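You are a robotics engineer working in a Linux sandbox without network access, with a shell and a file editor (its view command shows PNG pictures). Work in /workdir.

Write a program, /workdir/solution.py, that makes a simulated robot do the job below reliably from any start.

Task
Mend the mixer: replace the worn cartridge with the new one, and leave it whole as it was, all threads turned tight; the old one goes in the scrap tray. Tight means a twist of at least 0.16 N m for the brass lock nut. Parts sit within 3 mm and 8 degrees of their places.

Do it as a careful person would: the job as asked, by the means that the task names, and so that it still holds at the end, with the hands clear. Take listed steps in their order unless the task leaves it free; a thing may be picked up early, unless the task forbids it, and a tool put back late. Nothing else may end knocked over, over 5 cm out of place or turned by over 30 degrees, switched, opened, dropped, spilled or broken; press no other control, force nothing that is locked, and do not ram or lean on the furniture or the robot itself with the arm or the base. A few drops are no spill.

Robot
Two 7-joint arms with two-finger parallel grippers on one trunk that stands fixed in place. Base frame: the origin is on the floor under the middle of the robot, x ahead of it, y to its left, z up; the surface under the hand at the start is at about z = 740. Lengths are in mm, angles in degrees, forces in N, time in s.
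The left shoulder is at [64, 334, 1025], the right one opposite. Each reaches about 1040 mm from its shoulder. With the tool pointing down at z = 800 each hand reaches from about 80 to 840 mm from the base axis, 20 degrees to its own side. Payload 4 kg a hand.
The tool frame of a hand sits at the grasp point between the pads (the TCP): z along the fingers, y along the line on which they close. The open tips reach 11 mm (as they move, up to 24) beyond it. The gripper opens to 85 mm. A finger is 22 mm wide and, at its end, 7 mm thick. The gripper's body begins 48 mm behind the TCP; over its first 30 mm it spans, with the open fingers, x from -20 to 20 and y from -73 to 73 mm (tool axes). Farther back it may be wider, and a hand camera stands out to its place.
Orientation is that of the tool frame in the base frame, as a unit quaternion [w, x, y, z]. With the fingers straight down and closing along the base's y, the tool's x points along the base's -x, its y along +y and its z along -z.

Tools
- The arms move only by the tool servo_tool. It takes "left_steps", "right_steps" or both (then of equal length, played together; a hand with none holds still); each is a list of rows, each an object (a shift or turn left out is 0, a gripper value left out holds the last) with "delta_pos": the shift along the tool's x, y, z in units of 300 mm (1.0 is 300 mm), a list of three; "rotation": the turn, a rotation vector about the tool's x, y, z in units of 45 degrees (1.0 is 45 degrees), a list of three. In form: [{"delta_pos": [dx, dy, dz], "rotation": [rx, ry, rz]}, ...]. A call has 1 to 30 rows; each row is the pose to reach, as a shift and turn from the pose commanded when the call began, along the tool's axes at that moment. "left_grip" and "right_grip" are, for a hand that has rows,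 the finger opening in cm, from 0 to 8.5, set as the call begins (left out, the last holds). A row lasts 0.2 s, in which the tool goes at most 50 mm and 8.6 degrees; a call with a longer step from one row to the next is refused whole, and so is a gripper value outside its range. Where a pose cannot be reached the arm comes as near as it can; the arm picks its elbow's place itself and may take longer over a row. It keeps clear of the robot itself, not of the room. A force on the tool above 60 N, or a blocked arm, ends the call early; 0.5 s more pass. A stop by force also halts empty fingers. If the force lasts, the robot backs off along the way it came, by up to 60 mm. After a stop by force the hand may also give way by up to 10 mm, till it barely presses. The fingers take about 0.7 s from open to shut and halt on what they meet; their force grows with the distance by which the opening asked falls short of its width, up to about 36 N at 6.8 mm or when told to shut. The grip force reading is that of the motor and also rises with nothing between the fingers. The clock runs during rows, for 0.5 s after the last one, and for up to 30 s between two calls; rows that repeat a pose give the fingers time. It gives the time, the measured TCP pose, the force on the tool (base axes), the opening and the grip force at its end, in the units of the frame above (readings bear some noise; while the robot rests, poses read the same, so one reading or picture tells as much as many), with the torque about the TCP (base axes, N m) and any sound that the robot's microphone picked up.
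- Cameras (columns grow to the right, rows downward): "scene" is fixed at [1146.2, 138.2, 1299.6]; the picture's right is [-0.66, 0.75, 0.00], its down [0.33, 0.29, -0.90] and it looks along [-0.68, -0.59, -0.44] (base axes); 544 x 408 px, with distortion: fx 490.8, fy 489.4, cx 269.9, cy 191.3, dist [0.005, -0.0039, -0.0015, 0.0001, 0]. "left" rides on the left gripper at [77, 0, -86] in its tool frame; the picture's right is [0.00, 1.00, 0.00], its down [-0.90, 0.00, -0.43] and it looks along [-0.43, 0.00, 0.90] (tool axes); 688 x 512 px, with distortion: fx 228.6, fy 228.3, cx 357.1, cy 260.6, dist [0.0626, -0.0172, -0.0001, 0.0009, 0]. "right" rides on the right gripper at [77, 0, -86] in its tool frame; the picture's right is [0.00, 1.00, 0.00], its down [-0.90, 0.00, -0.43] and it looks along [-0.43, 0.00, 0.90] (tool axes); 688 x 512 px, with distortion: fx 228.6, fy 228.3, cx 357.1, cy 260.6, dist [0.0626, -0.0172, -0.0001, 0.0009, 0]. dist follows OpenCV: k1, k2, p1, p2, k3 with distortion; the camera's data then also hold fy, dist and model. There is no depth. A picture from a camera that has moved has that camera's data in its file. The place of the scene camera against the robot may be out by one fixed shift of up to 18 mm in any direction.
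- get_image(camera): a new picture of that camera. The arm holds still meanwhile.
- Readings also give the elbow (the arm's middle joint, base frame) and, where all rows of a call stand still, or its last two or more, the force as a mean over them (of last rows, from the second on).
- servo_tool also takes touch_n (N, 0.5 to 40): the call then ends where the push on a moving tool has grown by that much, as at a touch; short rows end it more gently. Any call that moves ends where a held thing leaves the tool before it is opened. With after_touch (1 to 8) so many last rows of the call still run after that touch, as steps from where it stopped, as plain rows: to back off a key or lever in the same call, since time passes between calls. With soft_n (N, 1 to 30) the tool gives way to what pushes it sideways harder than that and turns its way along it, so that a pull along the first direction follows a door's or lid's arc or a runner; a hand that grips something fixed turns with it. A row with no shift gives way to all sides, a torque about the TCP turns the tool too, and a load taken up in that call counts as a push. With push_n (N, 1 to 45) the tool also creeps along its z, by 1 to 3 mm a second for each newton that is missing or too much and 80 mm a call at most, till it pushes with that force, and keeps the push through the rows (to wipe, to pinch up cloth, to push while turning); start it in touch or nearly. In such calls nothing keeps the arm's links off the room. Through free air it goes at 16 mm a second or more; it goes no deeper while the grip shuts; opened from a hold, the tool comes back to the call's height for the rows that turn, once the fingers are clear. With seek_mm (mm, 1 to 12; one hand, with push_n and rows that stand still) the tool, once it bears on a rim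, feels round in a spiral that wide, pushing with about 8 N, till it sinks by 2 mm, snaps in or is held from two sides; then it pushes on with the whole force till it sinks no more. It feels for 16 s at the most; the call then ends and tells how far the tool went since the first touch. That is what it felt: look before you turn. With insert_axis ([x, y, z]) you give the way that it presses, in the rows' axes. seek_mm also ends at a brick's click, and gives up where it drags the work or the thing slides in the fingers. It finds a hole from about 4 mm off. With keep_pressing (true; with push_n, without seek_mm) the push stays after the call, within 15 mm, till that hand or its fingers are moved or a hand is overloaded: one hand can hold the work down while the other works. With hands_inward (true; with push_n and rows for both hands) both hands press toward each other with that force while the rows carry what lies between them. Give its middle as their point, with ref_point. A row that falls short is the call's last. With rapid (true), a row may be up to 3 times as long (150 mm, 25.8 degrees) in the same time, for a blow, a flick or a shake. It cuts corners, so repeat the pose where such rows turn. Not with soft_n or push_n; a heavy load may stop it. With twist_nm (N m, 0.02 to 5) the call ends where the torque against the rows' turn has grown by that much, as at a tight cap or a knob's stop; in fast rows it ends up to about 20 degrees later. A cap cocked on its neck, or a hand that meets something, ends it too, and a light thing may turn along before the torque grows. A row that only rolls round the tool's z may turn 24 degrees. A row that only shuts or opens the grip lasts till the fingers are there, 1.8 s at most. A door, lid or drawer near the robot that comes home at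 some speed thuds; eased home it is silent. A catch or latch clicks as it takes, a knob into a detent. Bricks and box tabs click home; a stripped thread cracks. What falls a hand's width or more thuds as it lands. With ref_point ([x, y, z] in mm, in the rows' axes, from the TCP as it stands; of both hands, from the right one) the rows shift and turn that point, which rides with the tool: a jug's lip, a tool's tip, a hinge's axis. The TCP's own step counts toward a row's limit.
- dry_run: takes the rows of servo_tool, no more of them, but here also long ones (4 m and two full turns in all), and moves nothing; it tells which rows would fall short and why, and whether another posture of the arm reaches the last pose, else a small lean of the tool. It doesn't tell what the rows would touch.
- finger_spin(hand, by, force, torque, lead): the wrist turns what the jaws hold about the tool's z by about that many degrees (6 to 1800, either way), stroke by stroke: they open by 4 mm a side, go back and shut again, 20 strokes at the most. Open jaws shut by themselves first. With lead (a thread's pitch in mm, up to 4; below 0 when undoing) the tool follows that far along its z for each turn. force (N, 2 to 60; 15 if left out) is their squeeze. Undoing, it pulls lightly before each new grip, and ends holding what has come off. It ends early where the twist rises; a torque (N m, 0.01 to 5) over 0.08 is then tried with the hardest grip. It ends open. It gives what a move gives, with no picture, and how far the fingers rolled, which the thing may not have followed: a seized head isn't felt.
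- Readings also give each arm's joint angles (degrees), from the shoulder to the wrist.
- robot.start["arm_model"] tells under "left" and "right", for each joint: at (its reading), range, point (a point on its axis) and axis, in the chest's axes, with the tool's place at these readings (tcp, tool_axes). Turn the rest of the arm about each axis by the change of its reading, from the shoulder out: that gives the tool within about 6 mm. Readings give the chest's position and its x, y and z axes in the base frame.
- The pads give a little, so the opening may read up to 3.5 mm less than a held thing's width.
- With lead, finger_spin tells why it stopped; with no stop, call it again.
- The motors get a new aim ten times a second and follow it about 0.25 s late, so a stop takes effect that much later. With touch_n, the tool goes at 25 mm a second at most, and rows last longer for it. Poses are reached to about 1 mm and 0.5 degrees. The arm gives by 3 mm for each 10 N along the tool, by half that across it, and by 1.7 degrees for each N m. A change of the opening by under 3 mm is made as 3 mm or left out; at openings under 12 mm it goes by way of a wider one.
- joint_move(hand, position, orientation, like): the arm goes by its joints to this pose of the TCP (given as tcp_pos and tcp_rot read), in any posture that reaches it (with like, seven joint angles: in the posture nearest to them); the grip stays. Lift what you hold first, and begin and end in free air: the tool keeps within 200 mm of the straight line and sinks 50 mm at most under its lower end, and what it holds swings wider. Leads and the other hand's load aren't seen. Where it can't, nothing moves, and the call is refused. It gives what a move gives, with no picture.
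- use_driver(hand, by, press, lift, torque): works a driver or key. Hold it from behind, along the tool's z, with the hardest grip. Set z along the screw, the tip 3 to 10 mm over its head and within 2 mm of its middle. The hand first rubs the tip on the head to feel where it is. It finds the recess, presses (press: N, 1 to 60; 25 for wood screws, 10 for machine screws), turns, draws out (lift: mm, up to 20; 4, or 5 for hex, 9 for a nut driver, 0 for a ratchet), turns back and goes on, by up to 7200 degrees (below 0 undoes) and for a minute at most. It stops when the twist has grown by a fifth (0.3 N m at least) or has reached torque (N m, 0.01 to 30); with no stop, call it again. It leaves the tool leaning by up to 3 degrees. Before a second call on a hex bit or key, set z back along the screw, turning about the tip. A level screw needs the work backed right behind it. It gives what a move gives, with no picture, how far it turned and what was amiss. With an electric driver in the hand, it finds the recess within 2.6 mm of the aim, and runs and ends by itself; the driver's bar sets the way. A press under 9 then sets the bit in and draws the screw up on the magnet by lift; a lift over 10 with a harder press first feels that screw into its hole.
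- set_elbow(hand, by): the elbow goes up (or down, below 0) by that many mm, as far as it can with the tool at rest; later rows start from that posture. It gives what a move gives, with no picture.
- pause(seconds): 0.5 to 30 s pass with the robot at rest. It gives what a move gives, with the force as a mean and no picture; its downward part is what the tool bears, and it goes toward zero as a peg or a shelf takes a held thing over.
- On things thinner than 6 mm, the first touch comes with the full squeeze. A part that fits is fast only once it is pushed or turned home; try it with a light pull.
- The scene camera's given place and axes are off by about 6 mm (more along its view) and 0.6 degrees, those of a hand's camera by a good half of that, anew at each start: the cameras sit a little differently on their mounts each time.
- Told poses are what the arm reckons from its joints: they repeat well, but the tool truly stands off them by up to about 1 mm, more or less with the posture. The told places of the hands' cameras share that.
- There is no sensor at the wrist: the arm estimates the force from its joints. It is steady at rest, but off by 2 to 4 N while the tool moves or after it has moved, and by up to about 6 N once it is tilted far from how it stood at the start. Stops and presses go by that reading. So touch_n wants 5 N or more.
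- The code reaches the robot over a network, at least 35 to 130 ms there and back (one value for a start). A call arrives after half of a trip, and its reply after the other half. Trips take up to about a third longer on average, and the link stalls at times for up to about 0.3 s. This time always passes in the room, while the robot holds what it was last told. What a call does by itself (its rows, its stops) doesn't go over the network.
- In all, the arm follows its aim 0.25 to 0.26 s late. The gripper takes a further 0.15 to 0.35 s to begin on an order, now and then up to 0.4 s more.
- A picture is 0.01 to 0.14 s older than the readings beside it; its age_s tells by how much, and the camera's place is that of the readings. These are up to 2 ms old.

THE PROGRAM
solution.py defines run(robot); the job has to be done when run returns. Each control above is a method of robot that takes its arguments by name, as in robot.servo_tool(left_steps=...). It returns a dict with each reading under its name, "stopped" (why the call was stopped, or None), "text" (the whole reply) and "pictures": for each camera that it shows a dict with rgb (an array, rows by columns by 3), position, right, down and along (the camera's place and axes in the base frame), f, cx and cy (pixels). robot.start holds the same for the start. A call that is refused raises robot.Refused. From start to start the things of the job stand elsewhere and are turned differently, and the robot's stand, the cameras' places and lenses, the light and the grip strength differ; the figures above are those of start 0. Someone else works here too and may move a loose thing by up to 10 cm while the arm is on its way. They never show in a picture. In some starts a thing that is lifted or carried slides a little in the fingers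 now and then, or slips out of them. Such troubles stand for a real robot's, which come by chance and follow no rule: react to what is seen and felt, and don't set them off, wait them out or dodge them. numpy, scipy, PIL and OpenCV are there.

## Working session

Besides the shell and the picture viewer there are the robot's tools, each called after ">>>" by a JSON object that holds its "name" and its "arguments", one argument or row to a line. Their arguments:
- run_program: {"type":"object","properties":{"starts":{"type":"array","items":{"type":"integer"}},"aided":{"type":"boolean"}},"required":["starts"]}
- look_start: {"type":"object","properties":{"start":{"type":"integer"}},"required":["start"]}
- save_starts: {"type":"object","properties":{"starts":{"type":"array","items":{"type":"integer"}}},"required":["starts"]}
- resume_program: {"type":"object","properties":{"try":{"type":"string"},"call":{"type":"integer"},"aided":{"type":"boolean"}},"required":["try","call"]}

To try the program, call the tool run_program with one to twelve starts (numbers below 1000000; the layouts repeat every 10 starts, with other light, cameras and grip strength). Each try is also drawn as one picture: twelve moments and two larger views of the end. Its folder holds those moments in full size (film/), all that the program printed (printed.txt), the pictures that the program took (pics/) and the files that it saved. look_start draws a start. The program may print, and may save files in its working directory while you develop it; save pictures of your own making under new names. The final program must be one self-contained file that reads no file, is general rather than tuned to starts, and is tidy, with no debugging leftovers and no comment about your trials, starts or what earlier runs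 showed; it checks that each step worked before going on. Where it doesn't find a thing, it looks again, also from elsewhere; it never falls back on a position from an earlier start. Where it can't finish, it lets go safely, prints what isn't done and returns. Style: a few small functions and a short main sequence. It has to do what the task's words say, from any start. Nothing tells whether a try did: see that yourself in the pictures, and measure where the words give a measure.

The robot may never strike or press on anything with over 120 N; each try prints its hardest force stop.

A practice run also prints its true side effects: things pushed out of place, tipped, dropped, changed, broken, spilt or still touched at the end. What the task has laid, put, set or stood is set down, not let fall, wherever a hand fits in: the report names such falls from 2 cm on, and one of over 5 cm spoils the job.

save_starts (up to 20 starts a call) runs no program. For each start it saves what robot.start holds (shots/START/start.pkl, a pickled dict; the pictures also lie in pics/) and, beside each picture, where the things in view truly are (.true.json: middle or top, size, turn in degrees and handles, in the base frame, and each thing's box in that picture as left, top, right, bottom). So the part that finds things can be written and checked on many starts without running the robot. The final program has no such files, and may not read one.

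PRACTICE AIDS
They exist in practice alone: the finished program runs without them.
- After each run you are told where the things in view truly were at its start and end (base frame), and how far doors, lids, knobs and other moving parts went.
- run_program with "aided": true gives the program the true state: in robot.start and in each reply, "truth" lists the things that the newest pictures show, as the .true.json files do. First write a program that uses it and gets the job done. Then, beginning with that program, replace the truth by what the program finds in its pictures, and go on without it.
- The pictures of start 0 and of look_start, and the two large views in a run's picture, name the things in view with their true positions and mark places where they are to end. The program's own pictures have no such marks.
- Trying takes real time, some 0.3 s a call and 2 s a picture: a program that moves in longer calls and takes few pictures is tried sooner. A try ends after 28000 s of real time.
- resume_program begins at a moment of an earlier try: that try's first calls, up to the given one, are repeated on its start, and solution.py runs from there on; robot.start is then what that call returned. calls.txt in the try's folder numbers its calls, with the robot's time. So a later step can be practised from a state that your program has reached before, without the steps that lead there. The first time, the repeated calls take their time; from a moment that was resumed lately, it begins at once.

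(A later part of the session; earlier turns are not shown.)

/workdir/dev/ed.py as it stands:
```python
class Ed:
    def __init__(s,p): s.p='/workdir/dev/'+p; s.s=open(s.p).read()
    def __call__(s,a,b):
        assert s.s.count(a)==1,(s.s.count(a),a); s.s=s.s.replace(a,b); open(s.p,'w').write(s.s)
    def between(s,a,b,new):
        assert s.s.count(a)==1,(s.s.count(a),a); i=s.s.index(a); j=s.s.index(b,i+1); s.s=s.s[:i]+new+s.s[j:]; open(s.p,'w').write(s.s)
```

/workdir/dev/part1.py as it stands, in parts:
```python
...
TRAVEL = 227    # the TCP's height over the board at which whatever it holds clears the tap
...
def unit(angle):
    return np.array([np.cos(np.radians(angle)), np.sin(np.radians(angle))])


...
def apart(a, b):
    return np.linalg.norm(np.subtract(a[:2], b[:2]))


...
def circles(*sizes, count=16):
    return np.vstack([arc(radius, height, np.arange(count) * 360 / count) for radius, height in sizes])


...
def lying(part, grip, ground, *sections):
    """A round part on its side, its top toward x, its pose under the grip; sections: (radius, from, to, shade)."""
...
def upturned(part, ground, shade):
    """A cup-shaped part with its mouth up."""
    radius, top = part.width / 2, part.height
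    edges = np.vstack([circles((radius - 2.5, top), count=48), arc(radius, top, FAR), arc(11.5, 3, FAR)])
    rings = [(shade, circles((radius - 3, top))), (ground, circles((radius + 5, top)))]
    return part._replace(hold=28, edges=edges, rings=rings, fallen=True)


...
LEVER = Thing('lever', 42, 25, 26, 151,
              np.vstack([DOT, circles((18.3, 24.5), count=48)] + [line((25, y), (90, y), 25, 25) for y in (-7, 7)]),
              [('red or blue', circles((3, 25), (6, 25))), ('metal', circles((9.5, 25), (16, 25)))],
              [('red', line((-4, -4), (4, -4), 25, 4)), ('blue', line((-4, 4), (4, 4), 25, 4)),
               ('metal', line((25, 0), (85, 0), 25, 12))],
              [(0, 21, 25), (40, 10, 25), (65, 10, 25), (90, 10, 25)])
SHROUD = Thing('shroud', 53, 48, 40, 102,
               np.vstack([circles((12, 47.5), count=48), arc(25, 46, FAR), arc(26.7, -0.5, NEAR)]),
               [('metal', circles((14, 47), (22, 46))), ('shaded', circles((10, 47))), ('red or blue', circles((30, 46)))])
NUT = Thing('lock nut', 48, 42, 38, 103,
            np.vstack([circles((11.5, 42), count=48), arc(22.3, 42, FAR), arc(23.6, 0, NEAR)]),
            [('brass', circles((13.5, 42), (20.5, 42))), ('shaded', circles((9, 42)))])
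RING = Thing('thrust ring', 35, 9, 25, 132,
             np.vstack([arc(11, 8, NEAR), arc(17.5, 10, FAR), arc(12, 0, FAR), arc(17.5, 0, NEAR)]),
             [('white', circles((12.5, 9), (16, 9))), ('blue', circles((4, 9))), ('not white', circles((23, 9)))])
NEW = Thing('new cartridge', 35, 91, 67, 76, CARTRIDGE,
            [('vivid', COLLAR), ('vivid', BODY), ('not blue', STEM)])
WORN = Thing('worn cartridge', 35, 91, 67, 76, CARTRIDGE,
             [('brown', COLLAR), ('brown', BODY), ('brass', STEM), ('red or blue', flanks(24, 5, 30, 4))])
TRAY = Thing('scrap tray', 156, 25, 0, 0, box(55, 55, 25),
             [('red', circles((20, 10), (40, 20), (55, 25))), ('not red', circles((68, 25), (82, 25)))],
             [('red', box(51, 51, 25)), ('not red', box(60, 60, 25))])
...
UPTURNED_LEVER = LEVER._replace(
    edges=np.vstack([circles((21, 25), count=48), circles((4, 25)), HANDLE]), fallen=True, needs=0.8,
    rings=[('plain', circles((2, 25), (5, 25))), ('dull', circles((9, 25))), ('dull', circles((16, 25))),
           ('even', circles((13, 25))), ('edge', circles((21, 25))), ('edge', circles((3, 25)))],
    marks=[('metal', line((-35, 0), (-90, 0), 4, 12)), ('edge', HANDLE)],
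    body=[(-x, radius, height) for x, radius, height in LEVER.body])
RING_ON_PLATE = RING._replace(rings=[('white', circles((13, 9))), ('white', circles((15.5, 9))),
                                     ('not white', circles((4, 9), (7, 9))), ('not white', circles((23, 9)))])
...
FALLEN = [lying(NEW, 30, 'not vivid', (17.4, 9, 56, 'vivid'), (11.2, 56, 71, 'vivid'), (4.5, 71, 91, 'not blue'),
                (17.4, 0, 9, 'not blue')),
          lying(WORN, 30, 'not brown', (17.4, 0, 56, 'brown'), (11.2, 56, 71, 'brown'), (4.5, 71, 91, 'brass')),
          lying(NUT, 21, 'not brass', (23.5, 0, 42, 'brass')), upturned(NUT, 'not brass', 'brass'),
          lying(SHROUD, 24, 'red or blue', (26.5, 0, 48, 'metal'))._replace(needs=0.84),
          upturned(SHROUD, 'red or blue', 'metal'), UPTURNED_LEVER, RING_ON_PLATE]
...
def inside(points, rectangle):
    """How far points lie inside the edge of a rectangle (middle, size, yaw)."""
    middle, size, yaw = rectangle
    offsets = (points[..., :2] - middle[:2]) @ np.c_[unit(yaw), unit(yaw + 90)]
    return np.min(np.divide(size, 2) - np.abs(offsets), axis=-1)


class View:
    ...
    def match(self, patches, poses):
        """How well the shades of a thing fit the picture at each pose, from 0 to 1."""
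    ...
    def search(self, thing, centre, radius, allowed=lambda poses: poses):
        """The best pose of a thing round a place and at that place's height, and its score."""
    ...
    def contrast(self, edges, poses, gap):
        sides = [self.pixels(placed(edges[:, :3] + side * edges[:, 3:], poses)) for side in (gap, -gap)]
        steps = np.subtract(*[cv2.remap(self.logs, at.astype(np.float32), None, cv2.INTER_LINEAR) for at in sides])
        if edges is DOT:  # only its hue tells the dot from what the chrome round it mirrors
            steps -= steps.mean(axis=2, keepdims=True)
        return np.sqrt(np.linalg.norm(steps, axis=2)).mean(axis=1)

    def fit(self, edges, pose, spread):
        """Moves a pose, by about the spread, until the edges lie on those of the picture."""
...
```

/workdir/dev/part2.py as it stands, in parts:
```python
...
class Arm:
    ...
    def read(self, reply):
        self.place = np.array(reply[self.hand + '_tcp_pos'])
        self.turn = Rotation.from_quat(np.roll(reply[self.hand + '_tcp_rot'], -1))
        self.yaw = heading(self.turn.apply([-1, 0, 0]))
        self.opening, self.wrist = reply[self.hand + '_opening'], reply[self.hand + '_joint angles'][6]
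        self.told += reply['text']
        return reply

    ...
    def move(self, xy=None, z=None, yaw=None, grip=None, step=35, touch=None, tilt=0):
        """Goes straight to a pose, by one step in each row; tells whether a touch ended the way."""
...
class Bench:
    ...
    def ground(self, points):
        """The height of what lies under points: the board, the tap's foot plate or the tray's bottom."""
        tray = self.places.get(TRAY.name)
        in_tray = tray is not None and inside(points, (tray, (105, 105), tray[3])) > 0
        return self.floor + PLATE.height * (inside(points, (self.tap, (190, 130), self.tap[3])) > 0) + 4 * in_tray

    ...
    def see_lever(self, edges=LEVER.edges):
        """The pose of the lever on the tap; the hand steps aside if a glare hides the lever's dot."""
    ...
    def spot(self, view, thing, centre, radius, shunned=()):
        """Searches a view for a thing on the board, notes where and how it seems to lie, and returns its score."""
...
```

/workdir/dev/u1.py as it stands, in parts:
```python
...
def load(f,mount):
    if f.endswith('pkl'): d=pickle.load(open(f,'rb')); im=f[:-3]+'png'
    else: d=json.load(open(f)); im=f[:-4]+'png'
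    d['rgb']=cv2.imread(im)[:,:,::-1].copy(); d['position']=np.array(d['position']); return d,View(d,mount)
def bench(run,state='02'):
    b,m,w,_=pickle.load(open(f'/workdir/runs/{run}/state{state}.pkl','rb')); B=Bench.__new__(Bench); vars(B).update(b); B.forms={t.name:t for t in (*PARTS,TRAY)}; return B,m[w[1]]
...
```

```bash
cd /workdir/dev; python - <<'E'
from ed import Ed
p=Ed('part1.py')
p("""    return named | {""","""    named['bare'] = np.maximum(named['red or blue'], named['even'])
    return named | {""")
p("""[('metal', circles((14, 47), (22, 46))), ('shaded', circles((10, 47))), ('red or blue', circles((30, 46)))])""",
"""[('metal', circles((14, 47), (22, 46))), ('shaded', circles((10, 47))), ('bare', circles((31, 46))),
                ('edge', circles((12, 47.5))), ('edge', circles((25.5, 46)))])""")
p("""          lying(SHROUD, 24, 'red or blue', (26.5, 0, 48, 'metal'))._replace(needs=0.84),
          upturned(SHROUD, 'red or blue', 'metal'), UPTURNED_LEVER, RING_ON_PLATE]""",
"""          LYING_SHROUD, UPTURNED_SHROUD, UPTURNED_LEVER, RING_ON_PLATE]""")
p("""PARTS = LEVER""","""LYING_SHROUD = lying(SHROUD, 24, 'bare', (26.5, 0, 48, 'metal'))._replace(needs=0.8)
LYING_SHROUD.rings.append(('not bare', circles((8, 52), (18, 48))))
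LYING_SHROUD.marks.extend(('edge', end) for end in np.split(LYING_SHROUD.edges[-32:], 2))
UPTURNED_SHROUD = upturned(SHROUD, 'bare', 'metal')
UPTURNED_SHROUD.rings.extend([('edge', circles((25.5, 48))), ('not bare', circles((12, 48), (19, 48)))])
PARTS = LEVER""")
E
cat > w1.py <<'E'
exec(open('/workdir/dev/u1.py').read().split('def job')[0])
import collections
cv2.setNumThreads(1)
T=pickle.load(open('/tmp/shroud.pkl','rb')); T=[s for i,s in enumerate(T) if s[3] or s[4] or i%3==0]
T=[s for s in T if s[2] in sys.argv[1]]
NAMES = {'lever': 'tap lever', 'lock nut': 'brass lock nut'}
def job(s):
    run,f,kind,plate,form,c=s; B,m=bench(run); d,v=load(f,m); B.places={}
    for p in (LEVER,NUT,RING,NEW,WORN,TRAY):
        t=d['truth'].get(NAMES.get(p.name,p.name))
        if t and t['centre'][2]<B.floor+60: B.places[p.name]=np.r_[np.array(t['centre'][:2])+(38*unit(t['yaw']) if p is LEVER else 0),B.floor,t['yaw']+180]
    c=np.array(c); r=260 if kind=='station' else 150
    def parts():
        fm,p=B.forms['shroud'],B.places.get('shroud')
        return '' if p is None else f"{fm.fallen*(1 if fm.marks else 2)} {(np.array([unit(B.tap[3]),unit(B.tap[3]+90)])@(p[:2]-B.tap[:2])).round()} c{v.contrast(fm.edges,p[None],1)[0]:.2f} "+' '.join('%.0f'%(100*v.match([x],p[None])[0]) for x in [*fm.rings,*fm.marks])
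    sc=B.spot(v,SHROUD,d['tcp'],r); p=B.places.get('shroud'); fm=B.forms['shroud']; k=0 if not fm.fallen else 1 if fm.marks else 2; a=parts()
    res='none' if not sc else 'place' if apart(p,c)>(25 if kind=='station' else 7) else 'form' if k!=form and kind=='hover' else 'weak' if kind=='hover' and sc<=fm.needs else 'ok'
    err=apart(p,c) if sc else 0; s2=0
    if kind=='hover': s2=B.spot(v,SHROUD,d['tcp'],r,[c+[dx,dy,0] for dx in (-20,0,20) for dy in (-20,0,20)]); fm=B.forms['shroud']
    return (kind,plate,form),res,f"{f[14:30]} {kind[0]} P{int(plate)} F{form} {res} s {sc:.2f} err {err:.0f} | {a} || {s2:.2f} {parts() if s2>fm.needs else ''}",s2>fm.needs,s2
if __name__=='__main__':
    R=Pool(2).map(job,T,4); C=collections.defaultdict(collections.Counter)
    for k,res,l,fp,s2 in R: C[k][res]+=1; C[k]['FP']+=int(fp); C[k]['fp']+=int(s2>0)
    for k in sorted(C): print(k,dict(C[k]))
    print(*[l for k,res,l,fp,s2 in R if res!='ok' or fp],sep='\n')
E
time OMP_NUM_THREADS=1 OPENBLAS_NUM_THREADS=1 python w1.py hover
```

```text
('hover', False, 0) {'ok': 16, 'FP': 0, 'fp': 15}
('hover', False, 1) {'weak': 20, 'FP': 0, 'fp': 23, 'ok': 3}
('hover', False, 2) {'ok': 3, 'FP': 0, 'fp': 3}
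('hover', True, 0) {'ok': 18, 'FP': 2, 'fp': 19, 'form': 4}
('hover', True, 1) {'weak': 5, 'FP': 2, 'fp': 7, 'ok': 1, 'place': 2}
('hover', True, 2) {'weak': 1, 'FP': 1, 'fp': 7, 'ok': 6}
051_start20/v016 h P0 F1 weak s 0.74 err 3 | 1 [113.  98.] c0.46 100 90 36 95 84 81 89 || 0.64 
051_start20/v017 h P0 F1 weak s 0.75 err 2 | 1 [114.  94.] c0.52 100 95 31 100 76 98 65 || 0.70 
051_start21/v017 h P0 F1 weak s 0.69 err 3 | 1 [-30. 116.] c0.48 88 81 22 94 93 75 96 || 0.67 
051_start21/v018 h P0 F1 weak s 0.68 err 5 | 1 [-33. 116.] c0.48 100 96 18 99 98 88 32 || 0.63 
051_start21/v019 h P0 F1 weak s 0.69 err 4 | 1 [-49. 115.] c0.48 87 87 19 90 91 97 69 || 0.60 
051_start21/v020 h P0 F1 weak s 0.71 err 6 | 1 [-52. 116.] c0.48 98 96 20 100 98 34 88 || 0.64 
051_start21/v022 h P0 F1 weak s 0.77 err 2 | 1 [264. 126.] c0.47 96 97 48 98 80 90 78 || 0.63 
051_start25/v022 h P0 F1 weak s 0.80 err 3 | 1 [ -3. 128.] c0.48 100 100 42 100 93 92 100 || 0.69 
051_start25/v026 h P0 F1 weak s 0.79 err 4 | 1 [304. 108.] c0.54 100 100 30 97 92 38 100 || 0.63 
051_start25/v030 h P0 F1 weak s 0.73 err 0 | 1 [302. 109.] c0.57 92 99 32 92 71 66 100 || 0.68 
051_start25/v031 h P0 F1 weak s 0.72 err 1 | 1 [302. 108.] c0.53 92 99 22 95 90 87 75 || 0.63 
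051_start25/v039 h P0 F1 weak s 0.66 err 1 | 1 [292. 111.] c0.54 74 100 8 66 93 81 59 || 0.62 
051_start25/v040 h P0 F1 weak s 0.68 err 1 | 1 [291. 112.] c0.52 86 100 22 90 77 37 100 || 0.63 
068_start23/v018 h P1 F0 ok s 0.93 err 0 | 0 [-67.  -1.] c0.78 98 97 77 100 97 || 0.75 0 [ -6. 103.] c0.34 50 32 100 96 94
068_start23/v020 h P1 F0 ok s 0.96 err 1 | 0 [-67.  -1.] c0.78 99 95 78 100 95 || 0.75 0 [ -9. 102.] c0.34 47 30 100 97 90
068_start28/v016 h P1 F2 weak s 0.67 err 6 | 2 [-2. 88.] c0.51 33 86 97 66 || 0.62 
069_start21/v015 h P1 F0 form s 0.82 err 5 | 2 [-53.  55.] c0.44 96 82 96 52 || 0.63 
069_start21/v018 h P1 F0 form s 0.82 err 4 | 2 [-84. -13.] c0.42 99 85 96 57 || 0.68 
069_start21/v020 h P0 F1 weak s 0.65 err 3 | 1 [278. 126.] c0.42 93 81 14 87 97 74 80 || 0.64 
069_start21/v021 h P0 F1 weak s 0.74 err 2 | 1 [278. 128.] c0.51 90 93 42 94 71 77 93 || 0.65 
069_start21/v022 h P0 F1 weak s 0.71 err 2 | 1 [278. 127.] c0.50 100 97 10 97 94 53 90 || 0.63 
069_start21/v024 h P1 F1 weak s 0.76 err 3 | 1 [-77.  31.] c0.44 100 95 32 100 66 98 100 || 0.66 
069_start21/v025 h P1 F1 weak s 0.79 err 3 | 1 [-75.  31.] c0.47 100 94 40 97 73 87 82 || 0.65 
069_start21/v027 h P1 F1 weak s 0.79 err 1 | 1 [-88. -27.] c0.45 100 98 24 100 72 100 100 || 0.00 
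069_start21/v031 h P1 F0 form s 0.81 err 4 | 2 [-86.  -4.] c0.42 96 86 94 57 || 0.67 
069_start26/v020 h P0 F1 weak s 0.78 err 2 | 1 [307. 134.] c0.49 100 94 41 94 98 50 97 || 0.71 
069_start26/v021 h P0 F1 weak s 0.75 err 2 | 1 [308. 134.] c0.53 96 94 29 97 91 71 98 || 0.67 
069_start26/v023 h P1 F1 place s 0.77 err 13 | 1 [-72. -12.] c0.43 89 75 44 74 79 83 80 || 0.65 
069_start26/v024 h P1 F1 place s 0.72 err 194 | 0 [-80. 173.] c0.49 40 100 64 97 85 || 0.65 
069_start26/v026 h P1 F1 weak s 0.71 err 1 | 1 [-85. -32.] c0.69 75 78 31 89 89 89 94 || 0.75 0 [-4. 87.] c0.39 38 98 74 93 82
069_start26/v027 h P1 F1 weak s 0.76 err 1 | 1 [-85. -32.] c0.62 63 94 42 64 78 77 99 || 0.76 0 [ 2. 73.] c0.36 35 98 87 97 82
069_start26/v034 h P1 F2 ok s 0.83 err 5 | 2 [-87.  -6.] c0.67 74 78 100 72 || 0.73 0 [19. 93.] c0.36 36 66 73 100 86
069_start27/v018 h P1 F0 form s 0.82 err 4 | 2 [-66.  37.] c0.47 100 78 99 71 || 0.61 
069_start27/v020 h P0 F1 weak s 0.64 err 3 | 1 [300. 111.] c0.42 89 94 17 88 98 75 91 || 0.67 
069_start27/v021 h P0 F1 weak s 0.73 err 3 | 1 [300. 111.] c0.52 86 100 32 94 69 68 99 || 0.68 
real	3m10.342s
user	5m47.744s
sys	0m16.922s
```

```bash
cd /workdir/dev; python - <<'E'
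from ed import Ed
p=Ed('part1.py')
p("""LYING_SHROUD.rings.append(('not bare', circles((8, 52), (18, 48))))
""","""LYING_SHROUD.rings.append(('edge', circles((25, 42))))
""")
E
cat > w2.py <<'E'
exec(open('/workdir/dev/u1.py').read().split('def job')[0])
cv2.setNumThreads(1)
T=pickle.load(open('/tmp/shroud.pkl','rb')); T=[s for i,s in enumerate(T) if (s[3] or s[4] or i%3==0) and s[2]=='hover']
T.sort(key=lambda s:(s[4],s[3]))
def job(s):
    run,f,kind,plate,form,c=s; B,m=bench(run); d,v=load(f,m); c=np.array(c); z=B.ground(c[None])[0] if 0 else B.floor+10*(inside(c,(B.tap,(190,130),B.tap[3]))>0); o=[]
    for fm in (SHROUD,LYING_SHROUD,UPTURNED_SHROUD):
        p,sc=v.search(fm,[*c[:2],z],14); sc-=0.06*fm.fallen; a=' '.join('%3.0f'%(100*v.match([x],p[None])[0]) for x in [*fm.rings,*fm.marks])
        p=v.fit(fm.edges,p,[2,2,0,3*bool(fm.marks)]); ct=v.contrast(fm.edges,p[None],1)[0]
        o.append((sc+1.5*ct,f"{sc:.2f} c{ct:.2f} e{apart(p,c):2.0f} [{a}]"))
    k=np.argmax([x[0] for x in o])
    return f"{f[14:17]}_{f[23:30]} P{int(plate)} F{form}{'!' if k!=form else ' '} "+' | '.join(x[1] for x in o)
if __name__=='__main__': print(*Pool(2).map(job,T,4),sep='\n')
E
time OMP_NUM_THREADS=1 OPENBLAS_NUM_THREADS=1 python w2.py
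```

```text
037_60/v014 P0 F0  0.98 c0.88 e 0 [ 90 100 100 100  99] | 0.63 c0.42 e 6 [ 82  98  45  75  92  43  70] | 0.84 c0.56 e 2 [100 100  98  68]
037_65/v014 P0 F0  0.97 c0.85 e 1 [ 87 100 100  98 100] | 0.68 c0.48 e 7 [ 78 100  71  63  90  54  69] | 0.77 c0.61 e 3 [ 84  99  97  58]
037_67/v014 P0 F0  0.94 c0.83 e 1 [ 86 100  88 100  97] | 0.71 c0.44 e 5 [ 72  98 100  62  92  53  75] | 0.70 c0.52 e 3 [ 64  99  81  64]
037_68/v014 P0 F0  0.98 c0.83 e 0 [ 91 100 100 100  99] | 0.62 c0.41 e 6 [ 81 100  51  75  94  40  60] | 0.84 c0.58 e 2 [100 100  99  67]
037_71/v014 P0 F0  0.96 c0.85 e 1 [ 95 100  87 100 100] | 0.72 c0.43 e 6 [ 73 100  92  70  91  74  55] | 0.76 c0.51 e 2 [100  88  98  52]
043_60/v034 P0 F0  0.95 c0.78 e 1 [100  80  98 100 100] | 0.84 c0.41 e 5 [ 97  94  96  82  88  93  80] | 0.86 c0.60 e 3 [ 99 100 100  71]
043_68/v014 P0 F0  0.98 c0.83 e 1 [ 90 100 100 100  99] | 0.64 c0.40 e 5 [ 81 100  50  78  97  40  63] | 0.83 c0.57 e 2 [100 100  99  62]
044_28/v014 P0 F0  0.97 c0.77 e 2 [ 85 100 100 100 100] | 0.66 c0.47 e10 [ 58  94  70  60  87  65  76] | 0.80 c0.56 e 0 [ 82 100 100  65]
044_28/v058 P0 F0  0.95 c0.71 e 2 [100  82  95 100  97] | 0.84 c0.38 e 4 [100  96  91  81  84  81  96] | 0.86 c0.55 e 4 [100 100  98  74]
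044_68/v048 P0 F0  0.96 c0.79 e 1 [100  85  96 100  98] | 0.83 c0.40 e 9 [100  91 100  86  86  67 100] | 0.86 c0.57 e 4 [ 98  96 100  76]
051_20/v020 P0 F0  0.97 c0.78 e 1 [ 94 100  98 100  91] | 0.71 c0.43 e 5 [ 82  97  81  74  92  68  52] | 0.77 c0.53 e 3 [ 82 100  85  67]
051_24/v023 P0 F0  0.96 c0.81 e 1 [ 85 100 100 100  97] | 0.58 c0.44 e 6 [ 67 100  49  66  91  42  52] | 0.76 c0.54 e 3 [ 81 100  82  68]
051_25/v042 P0 F0  0.96 c0.88 e 2 [ 80 100  99 100 100] | 0.63 c0.45 e 3 [ 71 100  65  63  91  47  63] | 0.72 c0.61 e 2 [ 67 100  80  67]
051_26/v020 P0 F0  0.96 c0.70 e 1 [100  81 100 100  99] | 0.84 c0.42 e13 [100 100 100  84  98  75  76] | 0.86 c0.49 e 4 [100 100 100  72]
068_20/v014 P0 F0  0.97 c0.82 e 1 [ 90  98 100 100  99] | 0.62 c0.43 e 5 [ 75 100  39  73  95  35  96] | 0.81 c0.57 e 3 [100 100  89  65]
069_21/v029 P0 F0  0.96 c0.77 e 2 [ 98  99  86 100  96] | 0.69 c0.41 e 8 [100  94  69  76  89  52  61] | 0.78 c0.50 e 3 [100  87  89  63]
051_26/v017 P1 F0  0.78 c0.69 e 0 [100  44  66 100 100] | 0.85 c0.41 e 3 [ 96  96  99  87  68 100  96] | 0.82 c0.49 e 3 [ 98  67 100  90]
051_26/v018 P1 F0  0.86 c0.76 e 0 [100  71  68 100 100] | 0.83 c0.43 e 3 [100  87 100  85  69  93  94] | 0.80 c0.53 e 3 [100  79  99  69]
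051_26/v019 P1 F0  0.98 c0.76 e 1 [ 99 100  92 100 100] | 0.81 c0.45 e 4 [ 92  94 100  81  83  85  77] | 0.83 c0.58 e 2 [ 92  94 100  71]
068_23/v016 P1 F0  0.78 c0.70 e 1 [100  42  72 100  98] | 0.84 c0.50 e 6 [100  86 100  92  68 100  92] | 0.84 c0.53 e 2 [ 98  70  99  95]
068_23/v018 P1 F0  0.94 c0.78 e 0 [ 98  98  78 100  95] | 0.82 c0.48 e 5 [ 96  92 100  83  78  73 100] | 0.81 c0.53 e 2 [ 97  79  97  76]
068_23/v020 P1 F0  0.94 c0.78 e 1 [100  96  82 100  92] | 0.80 c0.47 e 5 [ 90  92  99  80  72  75 100] | 0.82 c0.54 e 2 [100  82  95  76]
069_21/v015 P1 F0  0.70 c0.58 e 2 [100  24  78 100  87] | 0.84 c0.37 e 7 [100  90  93  89  77  93  93] | 0.83 c0.44 e 5 [100  82  92  84]
069_21/v016 P1 F0  0.95 c0.81 e 3 [ 85 100  94 100  97] | 0.65 c0.46 e11 [ 61  92  83  62  75  65  66] | 0.80 c0.57 e 1 [100  81  97  70]
069_21/v018 P1 F0  0.67 c0.54 e 2 [100  21  74 100  86] | 0.85 c0.36 e 7 [100 100  95  92  75  98  82] | 0.81 c0.42 e 4 [100  73  88  88]
069_21/v019 P1 F0  0.94 c0.79 e 3 [ 86 100  88 100  98] | 0.73 c0.47 e 2 [ 74  90  57  78  89  76 100] | 0.82 c0.55 e 1 [100  86 100  70]
069_21/v031 P1 F0  0.69 c0.53 e 2 [100  24  80  99  83] | 0.84 c0.36 e 8 [100 100  92  91  77  98  76] | 0.82 c0.42 e 4 [100  75  90  88]
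069_21/v032 P1 F0  0.94 c0.79 e 3 [ 89 100  81 100  99] | 0.72 c0.47 e 2 [ 76  90  51  73  87  79  95] | 0.82 c0.56 e 1 [ 99  89 100  70]
069_21/v034 P1 F0  0.79 c0.51 e 3 [ 87  57  89 100  72] | 0.76 c0.36 e 7 [ 73  98  83  73  91  80  81] | 0.69 c0.41 e 1 [ 63  88  85  68]
069_21/v035 P1 F0  0.91 c0.61 e 8 [ 86  97 100 100  75] | 0.70 c0.46 e 7 [ 83  94  77  80  87  64  56] | 0.70 c0.46 e 8 [ 85  99  80  51]
069_26/v015 P1 F0  0.82 c0.70 e 1 [100  48  77 100  97] | 0.83 c0.41 e 6 [100  99  99  89  83  64  94] | 0.83 c0.51 e 4 [ 96  78  97  87]
069_26/v016 P1 F0  0.91 c0.87 e 1 [ 77 100  80 100 100] | 0.70 c0.52 e 4 [ 62  90  97  57  79  91  66] | 0.83 c0.61 e 2 [ 98  92 100  69]
069_26/v018 P1 F0  0.82 c0.73 e 1 [100  49  79 100  98] | 0.84 c0.41 e 7 [100 100  96  82  74  82  97] | 0.83 c0.50 e 4 [ 98  81  93  85]
069_26/v019 P1 F0  0.91 c0.92 e 1 [ 77 100  82 100 100] | 0.74 c0.57 e 6 [ 61  93  94  59  83  82  98] | 0.83 c0.63 e 2 [ 98  83 100  78]
069_27/v015 P1 F0  0.76 c0.63 e 1 [100  36  75 100  96] | 0.85 c0.39 e 6 [100  98 100  84  77  81  97] | 0.79 c0.48 e 4 [100  78  94  70]
069_27/v016 P1 F0  0.93 c0.86 e 3 [ 79 100  86 100 100] | 0.66 c0.54 e11 [ 62  78  76  57  84  93  63] | 0.81 c0.60 e 2 [ 93  86 100  72]
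069_27/v018 P1 F0  0.77 c0.64 e 1 [100  36  81 100  92] | 0.83 c0.40 e 4 [100  87 100  96  75  80  91] | 0.83 c0.47 e 4 [100  81  93  82]
069_27/v019 P1 F0  0.92 c0.93 e 4 [ 80 100  86 100  99] | 0.67 c0.56 e11 [ 51  86  98  60  82  87  57] | 0.85 c0.58 e 3 [ 98  89  99  81]
051_20/v016 P0 F1  0.57 c0.39 e12 [ 75  27  90  65  49] | 0.83 c0.39 e 7 [100  94  80  93  89  87  83] | 0.62 c0.48 e 3 [ 93  81  73  38]
051_20/v017 P0 F1  0.59 c0.43 e 5 [ 88  23  95  79  47] | 0.85 c0.52 e 2 [100  96  71  97  88  96  94] | 0.53 c0.41 e 7 [ 81  89  79  22]
051_21/v016 P0 F1  0.38 c0.39 e21 [ 50   3  87  92  69] | 0.89 c0.43 e 4 [100 100  96 100  90  82  98] | 0.63 c0.37 e 4 [ 58  90  77  56]
051_21/v017 P0 F1  0.60 c0.40 e19 [ 43  62  88  87  39] | 0.79 c0.47 e 1 [ 88  81  63  93  90  82 100] | 0.57 c0.50 e 3 [ 65  95  74  34]
051_21/v018 P0 F1  0.49 c0.32 e 8 [ 68  15  93  60  49] | 0.82 c0.48 e 5 [100  97  60 100  90  86  94] | 0.54 c0.43 e10 [ 78  97  62  28]
051_21/v019 P0 F1  0.62 c0.41 e18 [ 39  65  88  81  49] | 0.79 c0.46 e 3 [ 88  78  65  89  92  95  94] | 0.58 c0.50 e 4 [ 62  93  78  37]
051_21/v020 P0 F1  0.52 c0.39 e15 [ 59  27  96  62  40] | 0.79 c0.48 e 6 [100  93  54 100  81  99  81] | 0.54 c0.44 e10 [ 74  88  61  32]
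051_21/v022 P0 F1  0.56 c0.40 e17 [ 62  27  89  91  39] | 0.83 c0.47 e 2 [ 98  95  80  98  82  81  93] | 0.62 c0.41 e 7 [ 87  88  70  40]
051_25/v022 P0 F1  0.56 c0.39 e 7 [ 67  24  79  83  52] | 0.93 c0.48 e 3 [100 100 100 100  91 100 100] | 0.69 c0.44 e 2 [ 74  87  96  51]
051_25/v024 P0 F1  0.59 c0.42 e15 [ 63  24  77  74  82] | 0.84 c0.49 e 6 [ 99  96  76  96  84  81 100] | 0.58 c0.44 e 4 [ 76  94  60  40]
051_25/v026 P0 F1  0.48 c0.45 e20 [ 50  16  85  66  55] | 0.87 c0.50 e 7 [100  90  86  96  97  88  94] | 0.56 c0.52 e22 [ 46  94  75  46]
051_25/v029 P0 F1  0.59 c0.41 e16 [ 61  23  91  70  76] | 0.84 c0.49 e 3 [ 96  93  75  96  88  93  88] | 0.58 c0.43 e 2 [ 76  93  67  35]
051_25/v030 P0 F1  0.63 c0.46 e 3 [ 78  41  99  82  39] | 0.81 c0.57 e 0 [ 93 100  72  89  74  85  97] | 0.55 c0.49 e 8 [ 68  82  85  30]
051_25/v031 P0 F1  0.64 c0.38 e20 [ 57  53  99  67  54] | 0.82 c0.53 e 1 [ 88  99  79  87  87  98  81] | 0.53 c0.38 e 9 [ 79  95  68  24]
051_25/v039 P0 F1  0.54 c0.32 e13 [ 64  30 100  43  54] | 0.78 c0.52 e 2 [ 85  99  49  89  97 100  84] | 0.50 c0.47 e 5 [ 67  96  66  24]
051_25/v040 P0 F1  0.59 c0.42 e 7 [ 67  43  85  75  37] | 0.80 c0.52 e 1 [ 87 100  70  88  73  90  96] | 0.53 c0.46 e 8 [ 73  94  72  24]
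069_21/v020 P0 F1  0.56 c0.30 e 7 [ 84  44  88  36  46] | 0.76 c0.41 e 1 [ 85  96  50  96  96  69  98] | 0.52 c0.43 e 5 [ 83  94  79  18]
069_21/v021 P0 F1  0.55 c0.42 e17 [ 76  28  88  69  38] | 0.80 c0.51 e 2 [ 93  89  77 100  75  80  95] | 0.57 c0.42 e11 [ 91  89  69  28]
069_21/v022 P0 F1  0.53 c0.38 e21 [ 74  22  95  50  56] | 0.84 c0.50 e 2 [100  94  72 100  93  78 100] | 0.55 c0.50 e21 [ 58  93  66  38]
069_26/v020 P0 F1  0.49 c0.44 e15 [ 67  14  88  80  42] | 0.84 c0.49 e 2 [100  94  72 100  97  91  79] | 0.60 c0.45 e11 [ 78  94  92  29]
069_26/v021 P0 F1  0.60 c0.36 e11 [ 76  27  90  61  70] | 0.81 c0.53 e 2 [100  93  76  97  80  78  86] | 0.60 c0.41 e 7 [ 75  96  77  34]
069_27/v020 P0 F1  0.56 c0.37 e25 [ 59  48 100  53  37] | 0.77 c0.42 e 3 [ 93  82  51  90  98  76 100] | 0.51 c0.50 e 5 [ 76  94  76  20]
069_27/v021 P0 F1  0.59 c0.43 e16 [ 51  54  89  97  29] | 0.79 c0.52 e 3 [ 93 100  81  99  71  94  63] | 0.60 c0.46 e13 [ 88  94  75  30]
069_21/v024 P1 F1  0.64 c0.36 e18 [ 69  34  77  88  69] | 0.88 c0.44 e 3 [100  90  95 100  77  94 100] | 0.63 c0.40 e 6 [ 88  70  85  43]
069_21/v025 P1 F1  0.54 c0.36 e14 [ 67  25  90  72  43] | 0.89 c0.39 e 3 [100 100  99  97  88  87  98] | 0.61 c0.43 e 6 [ 75  67  86  47]
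069_21/v027 P1 F1  0.62 c0.36 e15 [ 65  25  91  73  81] | 0.89 c0.46 e 1 [100 100  98 100  75  94  99] | 0.64 c0.38 e 1 [ 79  77  98  40]
069_21/v028 P1 F1  0.51 c0.35 e12 [ 90  16  87  88  32] | 0.90 c0.38 e 7 [100  98  91  96  93 100  92] | 0.67 c0.44 e 8 [ 81  84  92  45]
069_26/v023 P1 F1  0.59 c0.43 e16 [ 50  38  87  68  62] | 0.91 c0.56 e 6 [100  97  99  98  88  98 100] | 0.63 c0.47 e 3 [ 69  81  99  40]
069_26/v024 P1 F1  0.55 c0.43 e12 [ 89  17  88  48  79] | 0.85 c0.42 e 7 [100  94  91  89  84  97  82] | 0.61 c0.45 e 7 [ 81  79  83  38]
069_26/v026 P1 F1  0.70 c0.55 e 3 [ 70  46  98  67  78] | 0.81 c0.69 e 1 [ 83  78  71  90  93 100  99] | 0.58 c0.53 e20 [ 58  99  76  39]
069_26/v027 P1 F1  0.69 c0.51 e 9 [ 85  46  86  59  77] | 0.83 c0.62 e 1 [ 84  94  85  81  84  94  99] | 0.58 c0.49 e12 [ 75  85  90  30]
051_21/v021 P0 F2  0.77 c0.60 e 2 [ 58  65  91  78  98] | 0.68 c0.50 e 8 [ 67  99  96  68  77  77  48] | 0.84 c0.76 e 1 [ 94 100 100  70]
051_25/v023 P0 F2  0.77 c0.69 e 1 [ 62  61  94  78 100] | 0.66 c0.59 e 9 [ 64  86  85  59  77  88  57] | 0.86 c0.90 e 2 [ 92 100 100  79]
069_26/v028 P0 F2  0.81 c0.65 e 1 [ 64  74  90  84  97] | 0.70 c0.63 e 5 [ 46  93  95  62  89  69 100] | 0.81 c0.91 e 0 [ 94 100  96  62]
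068_28/v016 P1 F2! 0.75 c0.52 e 9 [ 49  75  81 100  77] | 0.72 c0.45 e13 [ 79  93  68  55  80 100  78] | 0.66 c0.52 e14 [ 47  83  99  70]
068_28/v018 P1 F2! 0.75 c0.47 e 5 [ 83  54  71  79  96] | 0.84 c0.49 e15 [100  86  87  81  79 100 100] | 0.73 c0.56 e 6 [ 99  76 100  53]
068_28/v020 P1 F2  0.82 c0.44 e21 [ 74  68  84  93  93] | 0.77 c0.47 e 4 [ 93  88  84  69  60 100 100] | 0.78 c0.50 e 4 [ 81  89  98  70]
069_26/v030 P1 F2  0.81 c0.48 e 1 [ 75  72  74  89 100] | 0.81 c0.49 e11 [ 85  94  94  79  69  89 100] | 0.79 c0.73 e 2 [ 97  86 100  63]
069_26/v031 P1 F2  0.77 c0.68 e 2 [ 40  90  94  86  96] | 0.65 c0.60 e 6 [ 53  90  81  44  68  91  85] | 0.78 c0.76 e 1 [ 68  98 100  76]
069_26/v033 P1 F2  0.82 c0.52 e 2 [ 69  78  75  91 100] | 0.78 c0.51 e10 [ 96  88  99  63  82  75  91] | 0.78 c0.78 e 2 [100  77 100  65]
069_26/v034 P1 F2  0.86 c0.55 e 3 [ 79  77  88  87 100] | 0.79 c0.52 e 6 [ 74  92  99  66  74  97 100] | 0.82 c0.67 e 5 [ 96  87  99  72]
real	1m23.652s
user	2m17.705s
sys	0m13.112s
```

```bash
cd /workdir/dev; python - <<'E'
from ed import Ed
p=Ed('part1.py')
p("""('edge', circles((12, 47.5))), ('edge', circles((25.5, 46)))])""","""('edge', circles((12, 47.5))), ('edge', circles((25.5, 46)))], needs=0.83)""")
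p("""(26.5, 0, 48, 'metal'))._replace(needs=0.8)""","""(26.5, 0, 48, 'metal'))._replace(needs=0.78)""")
p("""UPTURNED_SHROUD = upturned(SHROUD, 'bare', 'metal')
""","""UPTURNED_SHROUD = upturned(SHROUD, 'bare', 'metal')._replace(needs=0.76)
""")
E
sed -i 's/i%3==0/i%6==0/' w1.py; time OMP_NUM_THREADS=1 OPENBLAS_NUM_THREADS=1 python w1.py "hover station"
```

```text
('hover', False, 0) {'ok': 6, 'FP': 0, 'fp': 6}
('hover', False, 1) {'ok': 19, 'FP': 1, 'fp': 23, 'weak': 4}
('hover', False, 2) {'ok': 3, 'FP': 0, 'fp': 3}
('hover', True, 0) {'weak': 6, 'FP': 2, 'fp': 21, 'ok': 12, 'form': 4}
('hover', True, 1) {'ok': 7, 'FP': 0, 'fp': 8, 'place': 1}
('hover', True, 2) {'weak': 2, 'FP': 0, 'fp': 7, 'place': 1, 'ok': 4}
('station', False, 0) {'ok': 4, 'FP': 0, 'fp': 0}
('station', False, 1) {'place': 3, 'FP': 0, 'fp': 0, 'ok': 6}
('station', False, 2) {'ok': 1, 'FP': 0, 'fp': 0}
('station', True, 0) {'ok': 12, 'FP': 0, 'fp': 0}
('station', True, 1) {'place': 1, 'FP': 0, 'fp': 0, 'ok': 3}
('station', True, 2) {'ok': 5, 'FP': 0, 'fp': 0}
046_start21/v018 s P0 F1 place s 0.74 err 48 | 0 [45. 51.] c0.45 51 94 68 97 48 || 0.00 
046_start21/v022 s P0 F1 place s 0.74 err 47 | 0 [45. 53.] c0.44 55 94 51 100 78 || 0.00 
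046_start21/v026 s P0 F1 place s 0.75 err 48 | 0 [45. 52.] c0.44 52 97 53 99 82 || 0.00 
051_start21/v018 h P0 F1 weak s 0.77 err 5 | 1 [-33. 116.] c0.48 100 96 70 99 98 31 88 || 0.63 
051_start21/v020 h P0 F1 weak s 0.77 err 6 | 1 [-52. 116.] c0.48 98 97 64 100 98 34 88 || 0.64 
051_start26/v017 h P1 F0 weak s 0.78 err 0 | 0 [-79. -20.] c0.69 100 44 66 100 99 || 0.66 
051_start26/v018 h P1 F0 ok s 0.86 err 0 | 0 [-80. -20.] c0.76 100 66 72 100 100 || 0.78 1 [-57.  29.] c0.30 100 85 63 100 77 71 97
068_start23/v016 h P1 F0 weak s 0.76 err 1 | 0 [-68.  -1.] c0.70 100 38 61 100 100 || 0.68 
068_start28/v016 h P1 F2 weak s 0.67 err 6 | 2 [-2. 88.] c0.51 33 86 97 66 || 0.62 
068_start28/v018 h P1 F2 place s 0.85 err 15 | 1 [10. 90.] c0.49 82 75 91 77 65 95 100 || 0.70 
069_start21/v015 h P1 F0 form s 0.82 err 5 | 2 [-53.  55.] c0.44 96 82 96 52 || 0.67 
069_start21/v018 h P1 F0 form s 0.82 err 4 | 2 [-84. -13.] c0.42 99 85 96 57 || 0.77 
069_start21/v020 h P0 F1 weak s 0.76 err 3 | 1 [278. 126.] c0.42 93 81 35 87 97 80 74 || 0.64 
069_start21/v022 h P0 F1 ok s 0.85 err 2 | 1 [278. 127.] c0.50 100 97 48 97 94 52 90 || 0.79 1 [122.  62.] c0.32 87 94 76 74 73 100 54
069_start21/v023 s P1 F1 place s 0.87 err 45 | 1 [-33.  17.] c0.43 81 66 77 71 68 98 85 || 0.00 
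069_start21/v031 h P1 F0 form s 0.81 err 4 | 2 [-86.  -4.] c0.42 96 86 94 57 || 0.67 
069_start21/v035 h P1 F0 weak s 0.80 err 6 | 0 [-94.  61.] c0.60 82 87 81 100 74 || 0.66 
069_start26/v015 h P1 F0 weak s 0.82 err 1 | 0 [-81. -19.] c0.70 100 50 70 100 99 || 0.81 1 [-94. 159.] c0.37 56 77 60 63 88 100 85
069_start26/v018 h P1 F0 weak s 0.82 err 1 | 0 [-73.  29.] c0.73 100 60 71 100 98 || 0.73 
069_start26/v024 h P1 F1 place s 0.85 err 8 | 1 [-74. -25.] c0.43 99 92 79 92 75 83 73 || 0.71 
069_start26/v031 h P1 F2 weak s 0.76 err 1 | 2 [-77.  47.] c0.76 56 89 100 59 || 0.77 
069_start27/v015 h P1 F0 weak s 0.77 err 3 | 0 [-58.  65.] c0.66 100 36 78 100 98 || 0.70 
069_start27/v018 h P1 F0 form s 0.82 err 4 | 2 [-66.  37.] c0.47 100 78 99 71 || 0.69 
069_start27/v020 h P0 F1 weak s 0.76 err 3 | 1 [300. 111.] c0.42 89 94 30 88 98 75 91 || 0.67 
real	4m3.128s
user	7m17.216s
sys	0m20.916s
```

```bash
cd /workdir/dev; python - <<'E'
from ed import Ed
p=Ed('part1.py')
p("""('not bare', circles((12, 48), (19, 48)))])""","""('shaded', circles((14, 48), (19, 48)))])""")
E
time OMP_NUM_THREADS=1 OPENBLAS_NUM_THREADS=1 python w2.py | grep "F2\|P1 F0\|!" | cut -d'|' -f1,3
```

```text
051_26/v017 P1 F0  0.78 c0.69 e 0 [100  44  66 100 100] | 0.60 c0.48 e15 [ 63  63  87  56]
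051_26/v018 P1 F0  0.86 c0.76 e 0 [100  71  68 100 100] | 0.60 c0.46 e15 [ 54  60  93  63]
051_26/v019 P1 F0  0.98 c0.76 e 1 [ 99 100  92 100 100] | 0.61 c0.58 e 2 [ 49  92  78  58]
068_23/v016 P1 F0  0.78 c0.70 e 1 [100  42  72 100  98] | 0.63 c0.48 e14 [ 66  73  81  56]
068_23/v018 P1 F0  0.94 c0.78 e 0 [ 98  98  78 100  95] | 0.61 c0.52 e14 [ 56  64  89  63]
068_23/v020 P1 F0  0.94 c0.78 e 1 [100  96  82 100  92] | 0.62 c0.44 e16 [ 81  74  62  58]
069_21/v015 P1 F0  0.70 c0.58 e 2 [100  24  78 100  87] | 0.63 c0.40 e17 [ 68  75  82  54]
069_21/v016 P1 F0  0.95 c0.81 e 3 [ 85 100  94 100  97] | 0.71 c0.57 e 1 [100  90  90  44]
069_21/v018 P1 F0  0.67 c0.54 e 2 [100  21  74 100  86] | 0.62 c0.39 e16 [ 73  71  78  51]
069_21/v019 P1 F0  0.94 c0.79 e 3 [ 86 100  88 100  98] | 0.73 c0.55 e 1 [ 99  87  99  46]
069_21/v031 P1 F0  0.69 c0.53 e 2 [100  24  80  99  83] | 0.63 c0.38 e17 [ 65  86  77  53]
069_21/v032 P1 F0  0.94 c0.79 e 3 [ 89 100  81 100  99] | 0.73 c0.56 e 1 [100  87  99  46]
069_21/v034 P1 F0  0.79 c0.51 e 3 [ 87  57  89 100  72] | 0.54 c0.41 e 1 [ 62  96  74  30]
069_21/v035 P1 F0  0.91 c0.61 e 8 [ 86  97 100 100  75] | 0.64 c0.46 e 8 [ 76 100  80  39]
069_26/v015 P1 F0  0.82 c0.70 e 1 [100  48  77 100  97] | 0.59 c0.43 e15 [ 78  68  69  49]
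069_26/v016 P1 F0  0.91 c0.87 e 1 [ 77 100  80 100 100] | 0.77 c0.58 e 0 [100  85 100  57]
069_26/v018 P1 F0  0.82 c0.73 e 1 [100  49  79 100  98] | 0.57 c0.48 e17 [ 66  58  74  57]
069_26/v019 P1 F0  0.91 c0.92 e 1 [ 77 100  82 100 100] | 0.77 c0.63 e 2 [ 99  86 100  56]
069_27/v015 P1 F0  0.76 c0.63 e 1 [100  36  75 100  96] | 0.62 c0.42 e17 [ 57  80  86  54]
069_27/v016 P1 F0  0.93 c0.86 e 3 [ 79 100  86 100 100] | 0.74 c0.60 e 2 [ 93  86 100  51]
069_27/v018 P1 F0  0.77 c0.64 e 1 [100  36  81 100  92] | 0.65 c0.44 e17 [ 72  70  86  58]
069_27/v019 P1 F0  0.92 c0.93 e 4 [ 80 100  86 100  99] | 0.77 c0.59 e 3 [ 94  88  99  59]
051_21/v021 P0 F2  0.77 c0.60 e 2 [ 58  65  91  78  98] | 0.88 c0.76 e 1 [ 94 100 100  82]
051_25/v023 P0 F2  0.77 c0.69 e 1 [ 62  61  94  78 100] | 0.87 c0.90 e 2 [ 92 100 100  82]
069_26/v028 P0 F2  0.81 c0.65 e 1 [ 64  74  90  84  97] | 0.86 c0.91 e 0 [ 94 100 100  77]
068_28/v016 P1 F2! 0.75 c0.52 e 9 [ 49  75  81 100  77] | 0.68 c0.52 e14 [ 51  77 100  75]
068_28/v018 P1 F2! 0.75 c0.47 e 5 [ 83  54  71  79  96] | 0.64 c0.56 e 6 [ 99  76 100  33]
068_28/v020 P1 F2  0.82 c0.44 e21 [ 74  68  84  93  93] | 0.73 c0.50 e 4 [ 92  75 100  58]
069_26/v030 P1 F2  0.81 c0.48 e 1 [ 75  72  74  89 100] | 0.75 c0.73 e 2 [ 97  86 100  51]
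069_26/v031 P1 F2  0.77 c0.68 e 2 [ 40  90  94  86  96] | 0.81 c0.76 e 1 [ 72  96 100  82]
069_26/v033 P1 F2  0.82 c0.52 e 2 [ 69  78  75  91 100] | 0.76 c0.78 e 2 [100  77 100  59]
069_26/v034 P1 F2  0.86 c0.55 e 3 [ 79  77  88  87 100] | 0.74 c0.67 e 5 [ 96  87  99  50]
real	1m10.975s
user	2m10.080s
sys	0m6.905s
```

```bash
cd /workdir/dev; python - <<'E'
from ed import Ed
p=Ed('part1.py')
p("""UPTURNED_SHROUD = upturned(SHROUD, 'bare', 'metal')._replace(needs=0.76)
""","""UPTURNED_SHROUD = upturned(SHROUD, 'bare', 'metal')
""")
p("""LYING_SHROUD = lying""","""# Chrome is as grey as the foot plate, so a fallen shroud has to show its outline too.
LYING_SHROUD = lying""")
p("FALLEN = [lying(NEW","""OTHER_FORMS = [lying(NEW""")
p.between("OTHER_FORMS = [","SIGHT_BLOCKS","""OTHER_FORMS = [
    lying(NEW, 30, 'not vivid', (17.4, 9, 56, 'vivid'), (11.2, 56, 71, 'vivid'), (4.5, 71, 91, 'not blue'),
          (17.4, 0, 9, 'not blue')),
    lying(WORN, 30, 'not brown', (17.4, 0, 56, 'brown'), (11.2, 56, 71, 'brown'), (4.5, 71, 91, 'brass')),
    lying(NUT, 21, 'not brass', (23.5, 0, 42, 'brass')), upturned(NUT, 'not brass', 'brass'),
    LYING_SHROUD, UPTURNED_SHROUD, UPTURNED_LEVER, RING_ON_PLATE]
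""")
e=Ed('part2.py')
e("for form in FALLEN if","for form in OTHER_FORMS if")
e("np.copysign(75, across)","np.copysign(100, across)")
e("self.tap[:3] + [0, 0, LEVER.seat], 30)","self.tap[:3] + [0, 0, LEVER.seat], 45)")
e('''    try:
        if part is LEVER:
            bench.held_turn = bench.see_lever()[3] - arm.yaw
        arm.move(bench.tap, bench.floor + TRAVEL - 20)
''','''    try:
        pose = bench.see_lever() if part is LEVER else bench.tap
        bench.held_turn = pose[3] - arm.yaw
        arm.move(pose, bench.floor + TRAVEL - 20)
''')
e("    arm.move(bench.tap, bench.floor + TRAVEL, step=10)\n    return True","    arm.move(pose, bench.floor + TRAVEL, step=10)\n    return True")
E
sed -i 's/\*FALLEN/*OTHER_FORMS/' debug.py; grep -n "held_turn" part2.py; cd ..; grep -n "INJECT" -B3 runs/068_start23/printed.txt | cut -c1-100;  grep -n "INJECT lever" -B2 -A3 runs/068_start132/printed.txt | cut -c1-100; grep -n "INJECT" -B2 runs/068_start28/printed.txt | cut -c1-100; grep -n "^4[0-9] \|^5[0-3] " runs/068_start23/calls.txt runs/068_start28/calls.txt | tr '\n' ' '; grep " 69[0-9]\.\| 68[0-9]\." runs/068_start132/calls.txt
```

```text
199:        self.lever_set = self.held_turn = 0        # the lever's yaw against the tap; a held part's against the hand
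528:                top = self.tip_over(backward=abs(self.held_turn) > 90)
540:        self.held_turn = wrap(pose[3] - arm.yaw)
593:        self.travel(pose, self.floor + form.hold + 30, pose[3] - aligned(self.held_turn, 0) * bool(form.marks))
634:            yaw = self.tap[3] - self.held_turn if part is LEVER else self.clear_yaw(part, pose)
716:        bench.held_turn = pose[3] - arm.yaw
763:    guess = np.r_[arm.place - [0, 0, part.hold + 2], arm.yaw + (bench.held_turn if part is LEVER else 0)]
115-      . free_spot shroud [441.1 -49.7 751.1  90.2] 
116-[102.5] travel<set_down r [571.2  -2.  978.2] yaw 89.7 F [ 0.5  1.4 -0.7] T -0.01 open 52.8 J [ 
117-[103.7] travel<set_down r [571.2 -39.9 978.1] yaw 89.7 F [-1.   1.  -1.3] T -0.02 open 59.5 J [ 
118:INJECT shroud 32 leaving
556-[692.0] travel<view_tap l [520.9 117.1 978.1] yaw 90.2 F [ 0.3  0.1 -1. ] T 0.06 open 42.0 J [  
557-[693.2] travel<view_tap l [519.7 180.7 977.8] yaw 90.2 F [-2.7 -1.   1.6] T 0.09 open 48.7 J [-1
558:INJECT lever 7 arriving
559-Trying again: the lever was dropped.
560-[694.5] release l [519.9 180.7 978. ] yaw 90.2 F [-2.4 -1.2  1.5] T 0.10 open 61.9 J [-10  34 -4
561-[695.5] travel<view_tap l [519.9 180.7 978. ] yaw 90.2 F [-2.3 -1.1  1.7] T 0.09 open 61.9 J [-1
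115-[97.6] travel<set_down l [704.5 141.3 978.7] yaw 90.3 F [0.4 0.  0.5] T 0.08 open 52.8 J [ 13  6
116-[99.1] travel<set_down l [694.8 108.2 979.6] yaw 90.3 F [ 0.4 -1.7 -0.2] T -0.02 open 60.8 J [ 1
117:INJECT shroud 43 leaving
runs/068_start23/calls.txt:40:40 82.0 s servo_tool runs/068_start23/calls.txt:41:41 83.2 s servo_tool runs/068_start23/calls.txt:42:42 84.2 s servo_tool runs/068_start23/calls.txt:43:43 84.3 s get_image runs/068_start23/calls.txt:44:44 88.7 s servo_tool runs/068_start23/calls.txt:45:45 90.3 s servo_tool runs/068_start23/calls.txt:46:46 90.4 s get_image runs/068_start23/calls.txt:47:47 93.5 s servo_tool runs/068_start23/calls.txt:48:48 96.9 s servo_tool runs/068_start23/calls.txt:49:49 98.6 s servo_tool runs/068_start23/calls.txt:50:50 101.2 s servo_tool runs/068_start23/calls.txt:51:51 102.5 s servo_tool runs/068_start23/calls.txt:52:52 103.7 s servo_tool runs/068_start23/calls.txt:53:53 104.9 s servo_tool runs/068_start28/calls.txt:40:40 78.0 s servo_tool runs/068_start28/calls.txt:41:41 78.1 s get_image runs/068_start28/calls.txt:42:42 82.5 s servo_tool runs/068_start28/calls.txt:43:43 84.3 s servo_tool runs/068_start28/calls.txt:44:44 84.4 s get_image runs/068_start28/calls.txt:45:45 87.2 s servo_tool runs/068_start28/calls.txt:46:46 90.6 s servo_tool runs/068_start28/calls.txt:47:47 92.5 s servo_tool runs/068_start28/calls.txt:48:48 95.1 s servo_tool runs/068_start28/calls.txt:49:49 96.4 s servo_tool runs/068_start28/calls.txt:50:50 97.6 s servo_tool runs/068_start28/calls.txt:51:51 99.1 s servo_tool runs/068_start28/calls.txt:52:52 100.3 s servo_tool runs/068_start28/calls.txt:53:53 101.3 s servo_tool 300 680.2 s servo_tool
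301 682.8 s servo_tool
302 684.7 s servo_tool
303 686.0 s servo_tool
304 687.8 s servo_tool
305 689.6 s servo_tool
306 691.0 s servo_tool
307 692.0 s servo_tool
308 693.2 s servo_tool
309 694.5 s servo_tool
310 695.5 s servo_tool
311 695.6 s get_image
312 697.1 s get_image
313 698.7 s servo_tool
314 698.8 s get_image
```

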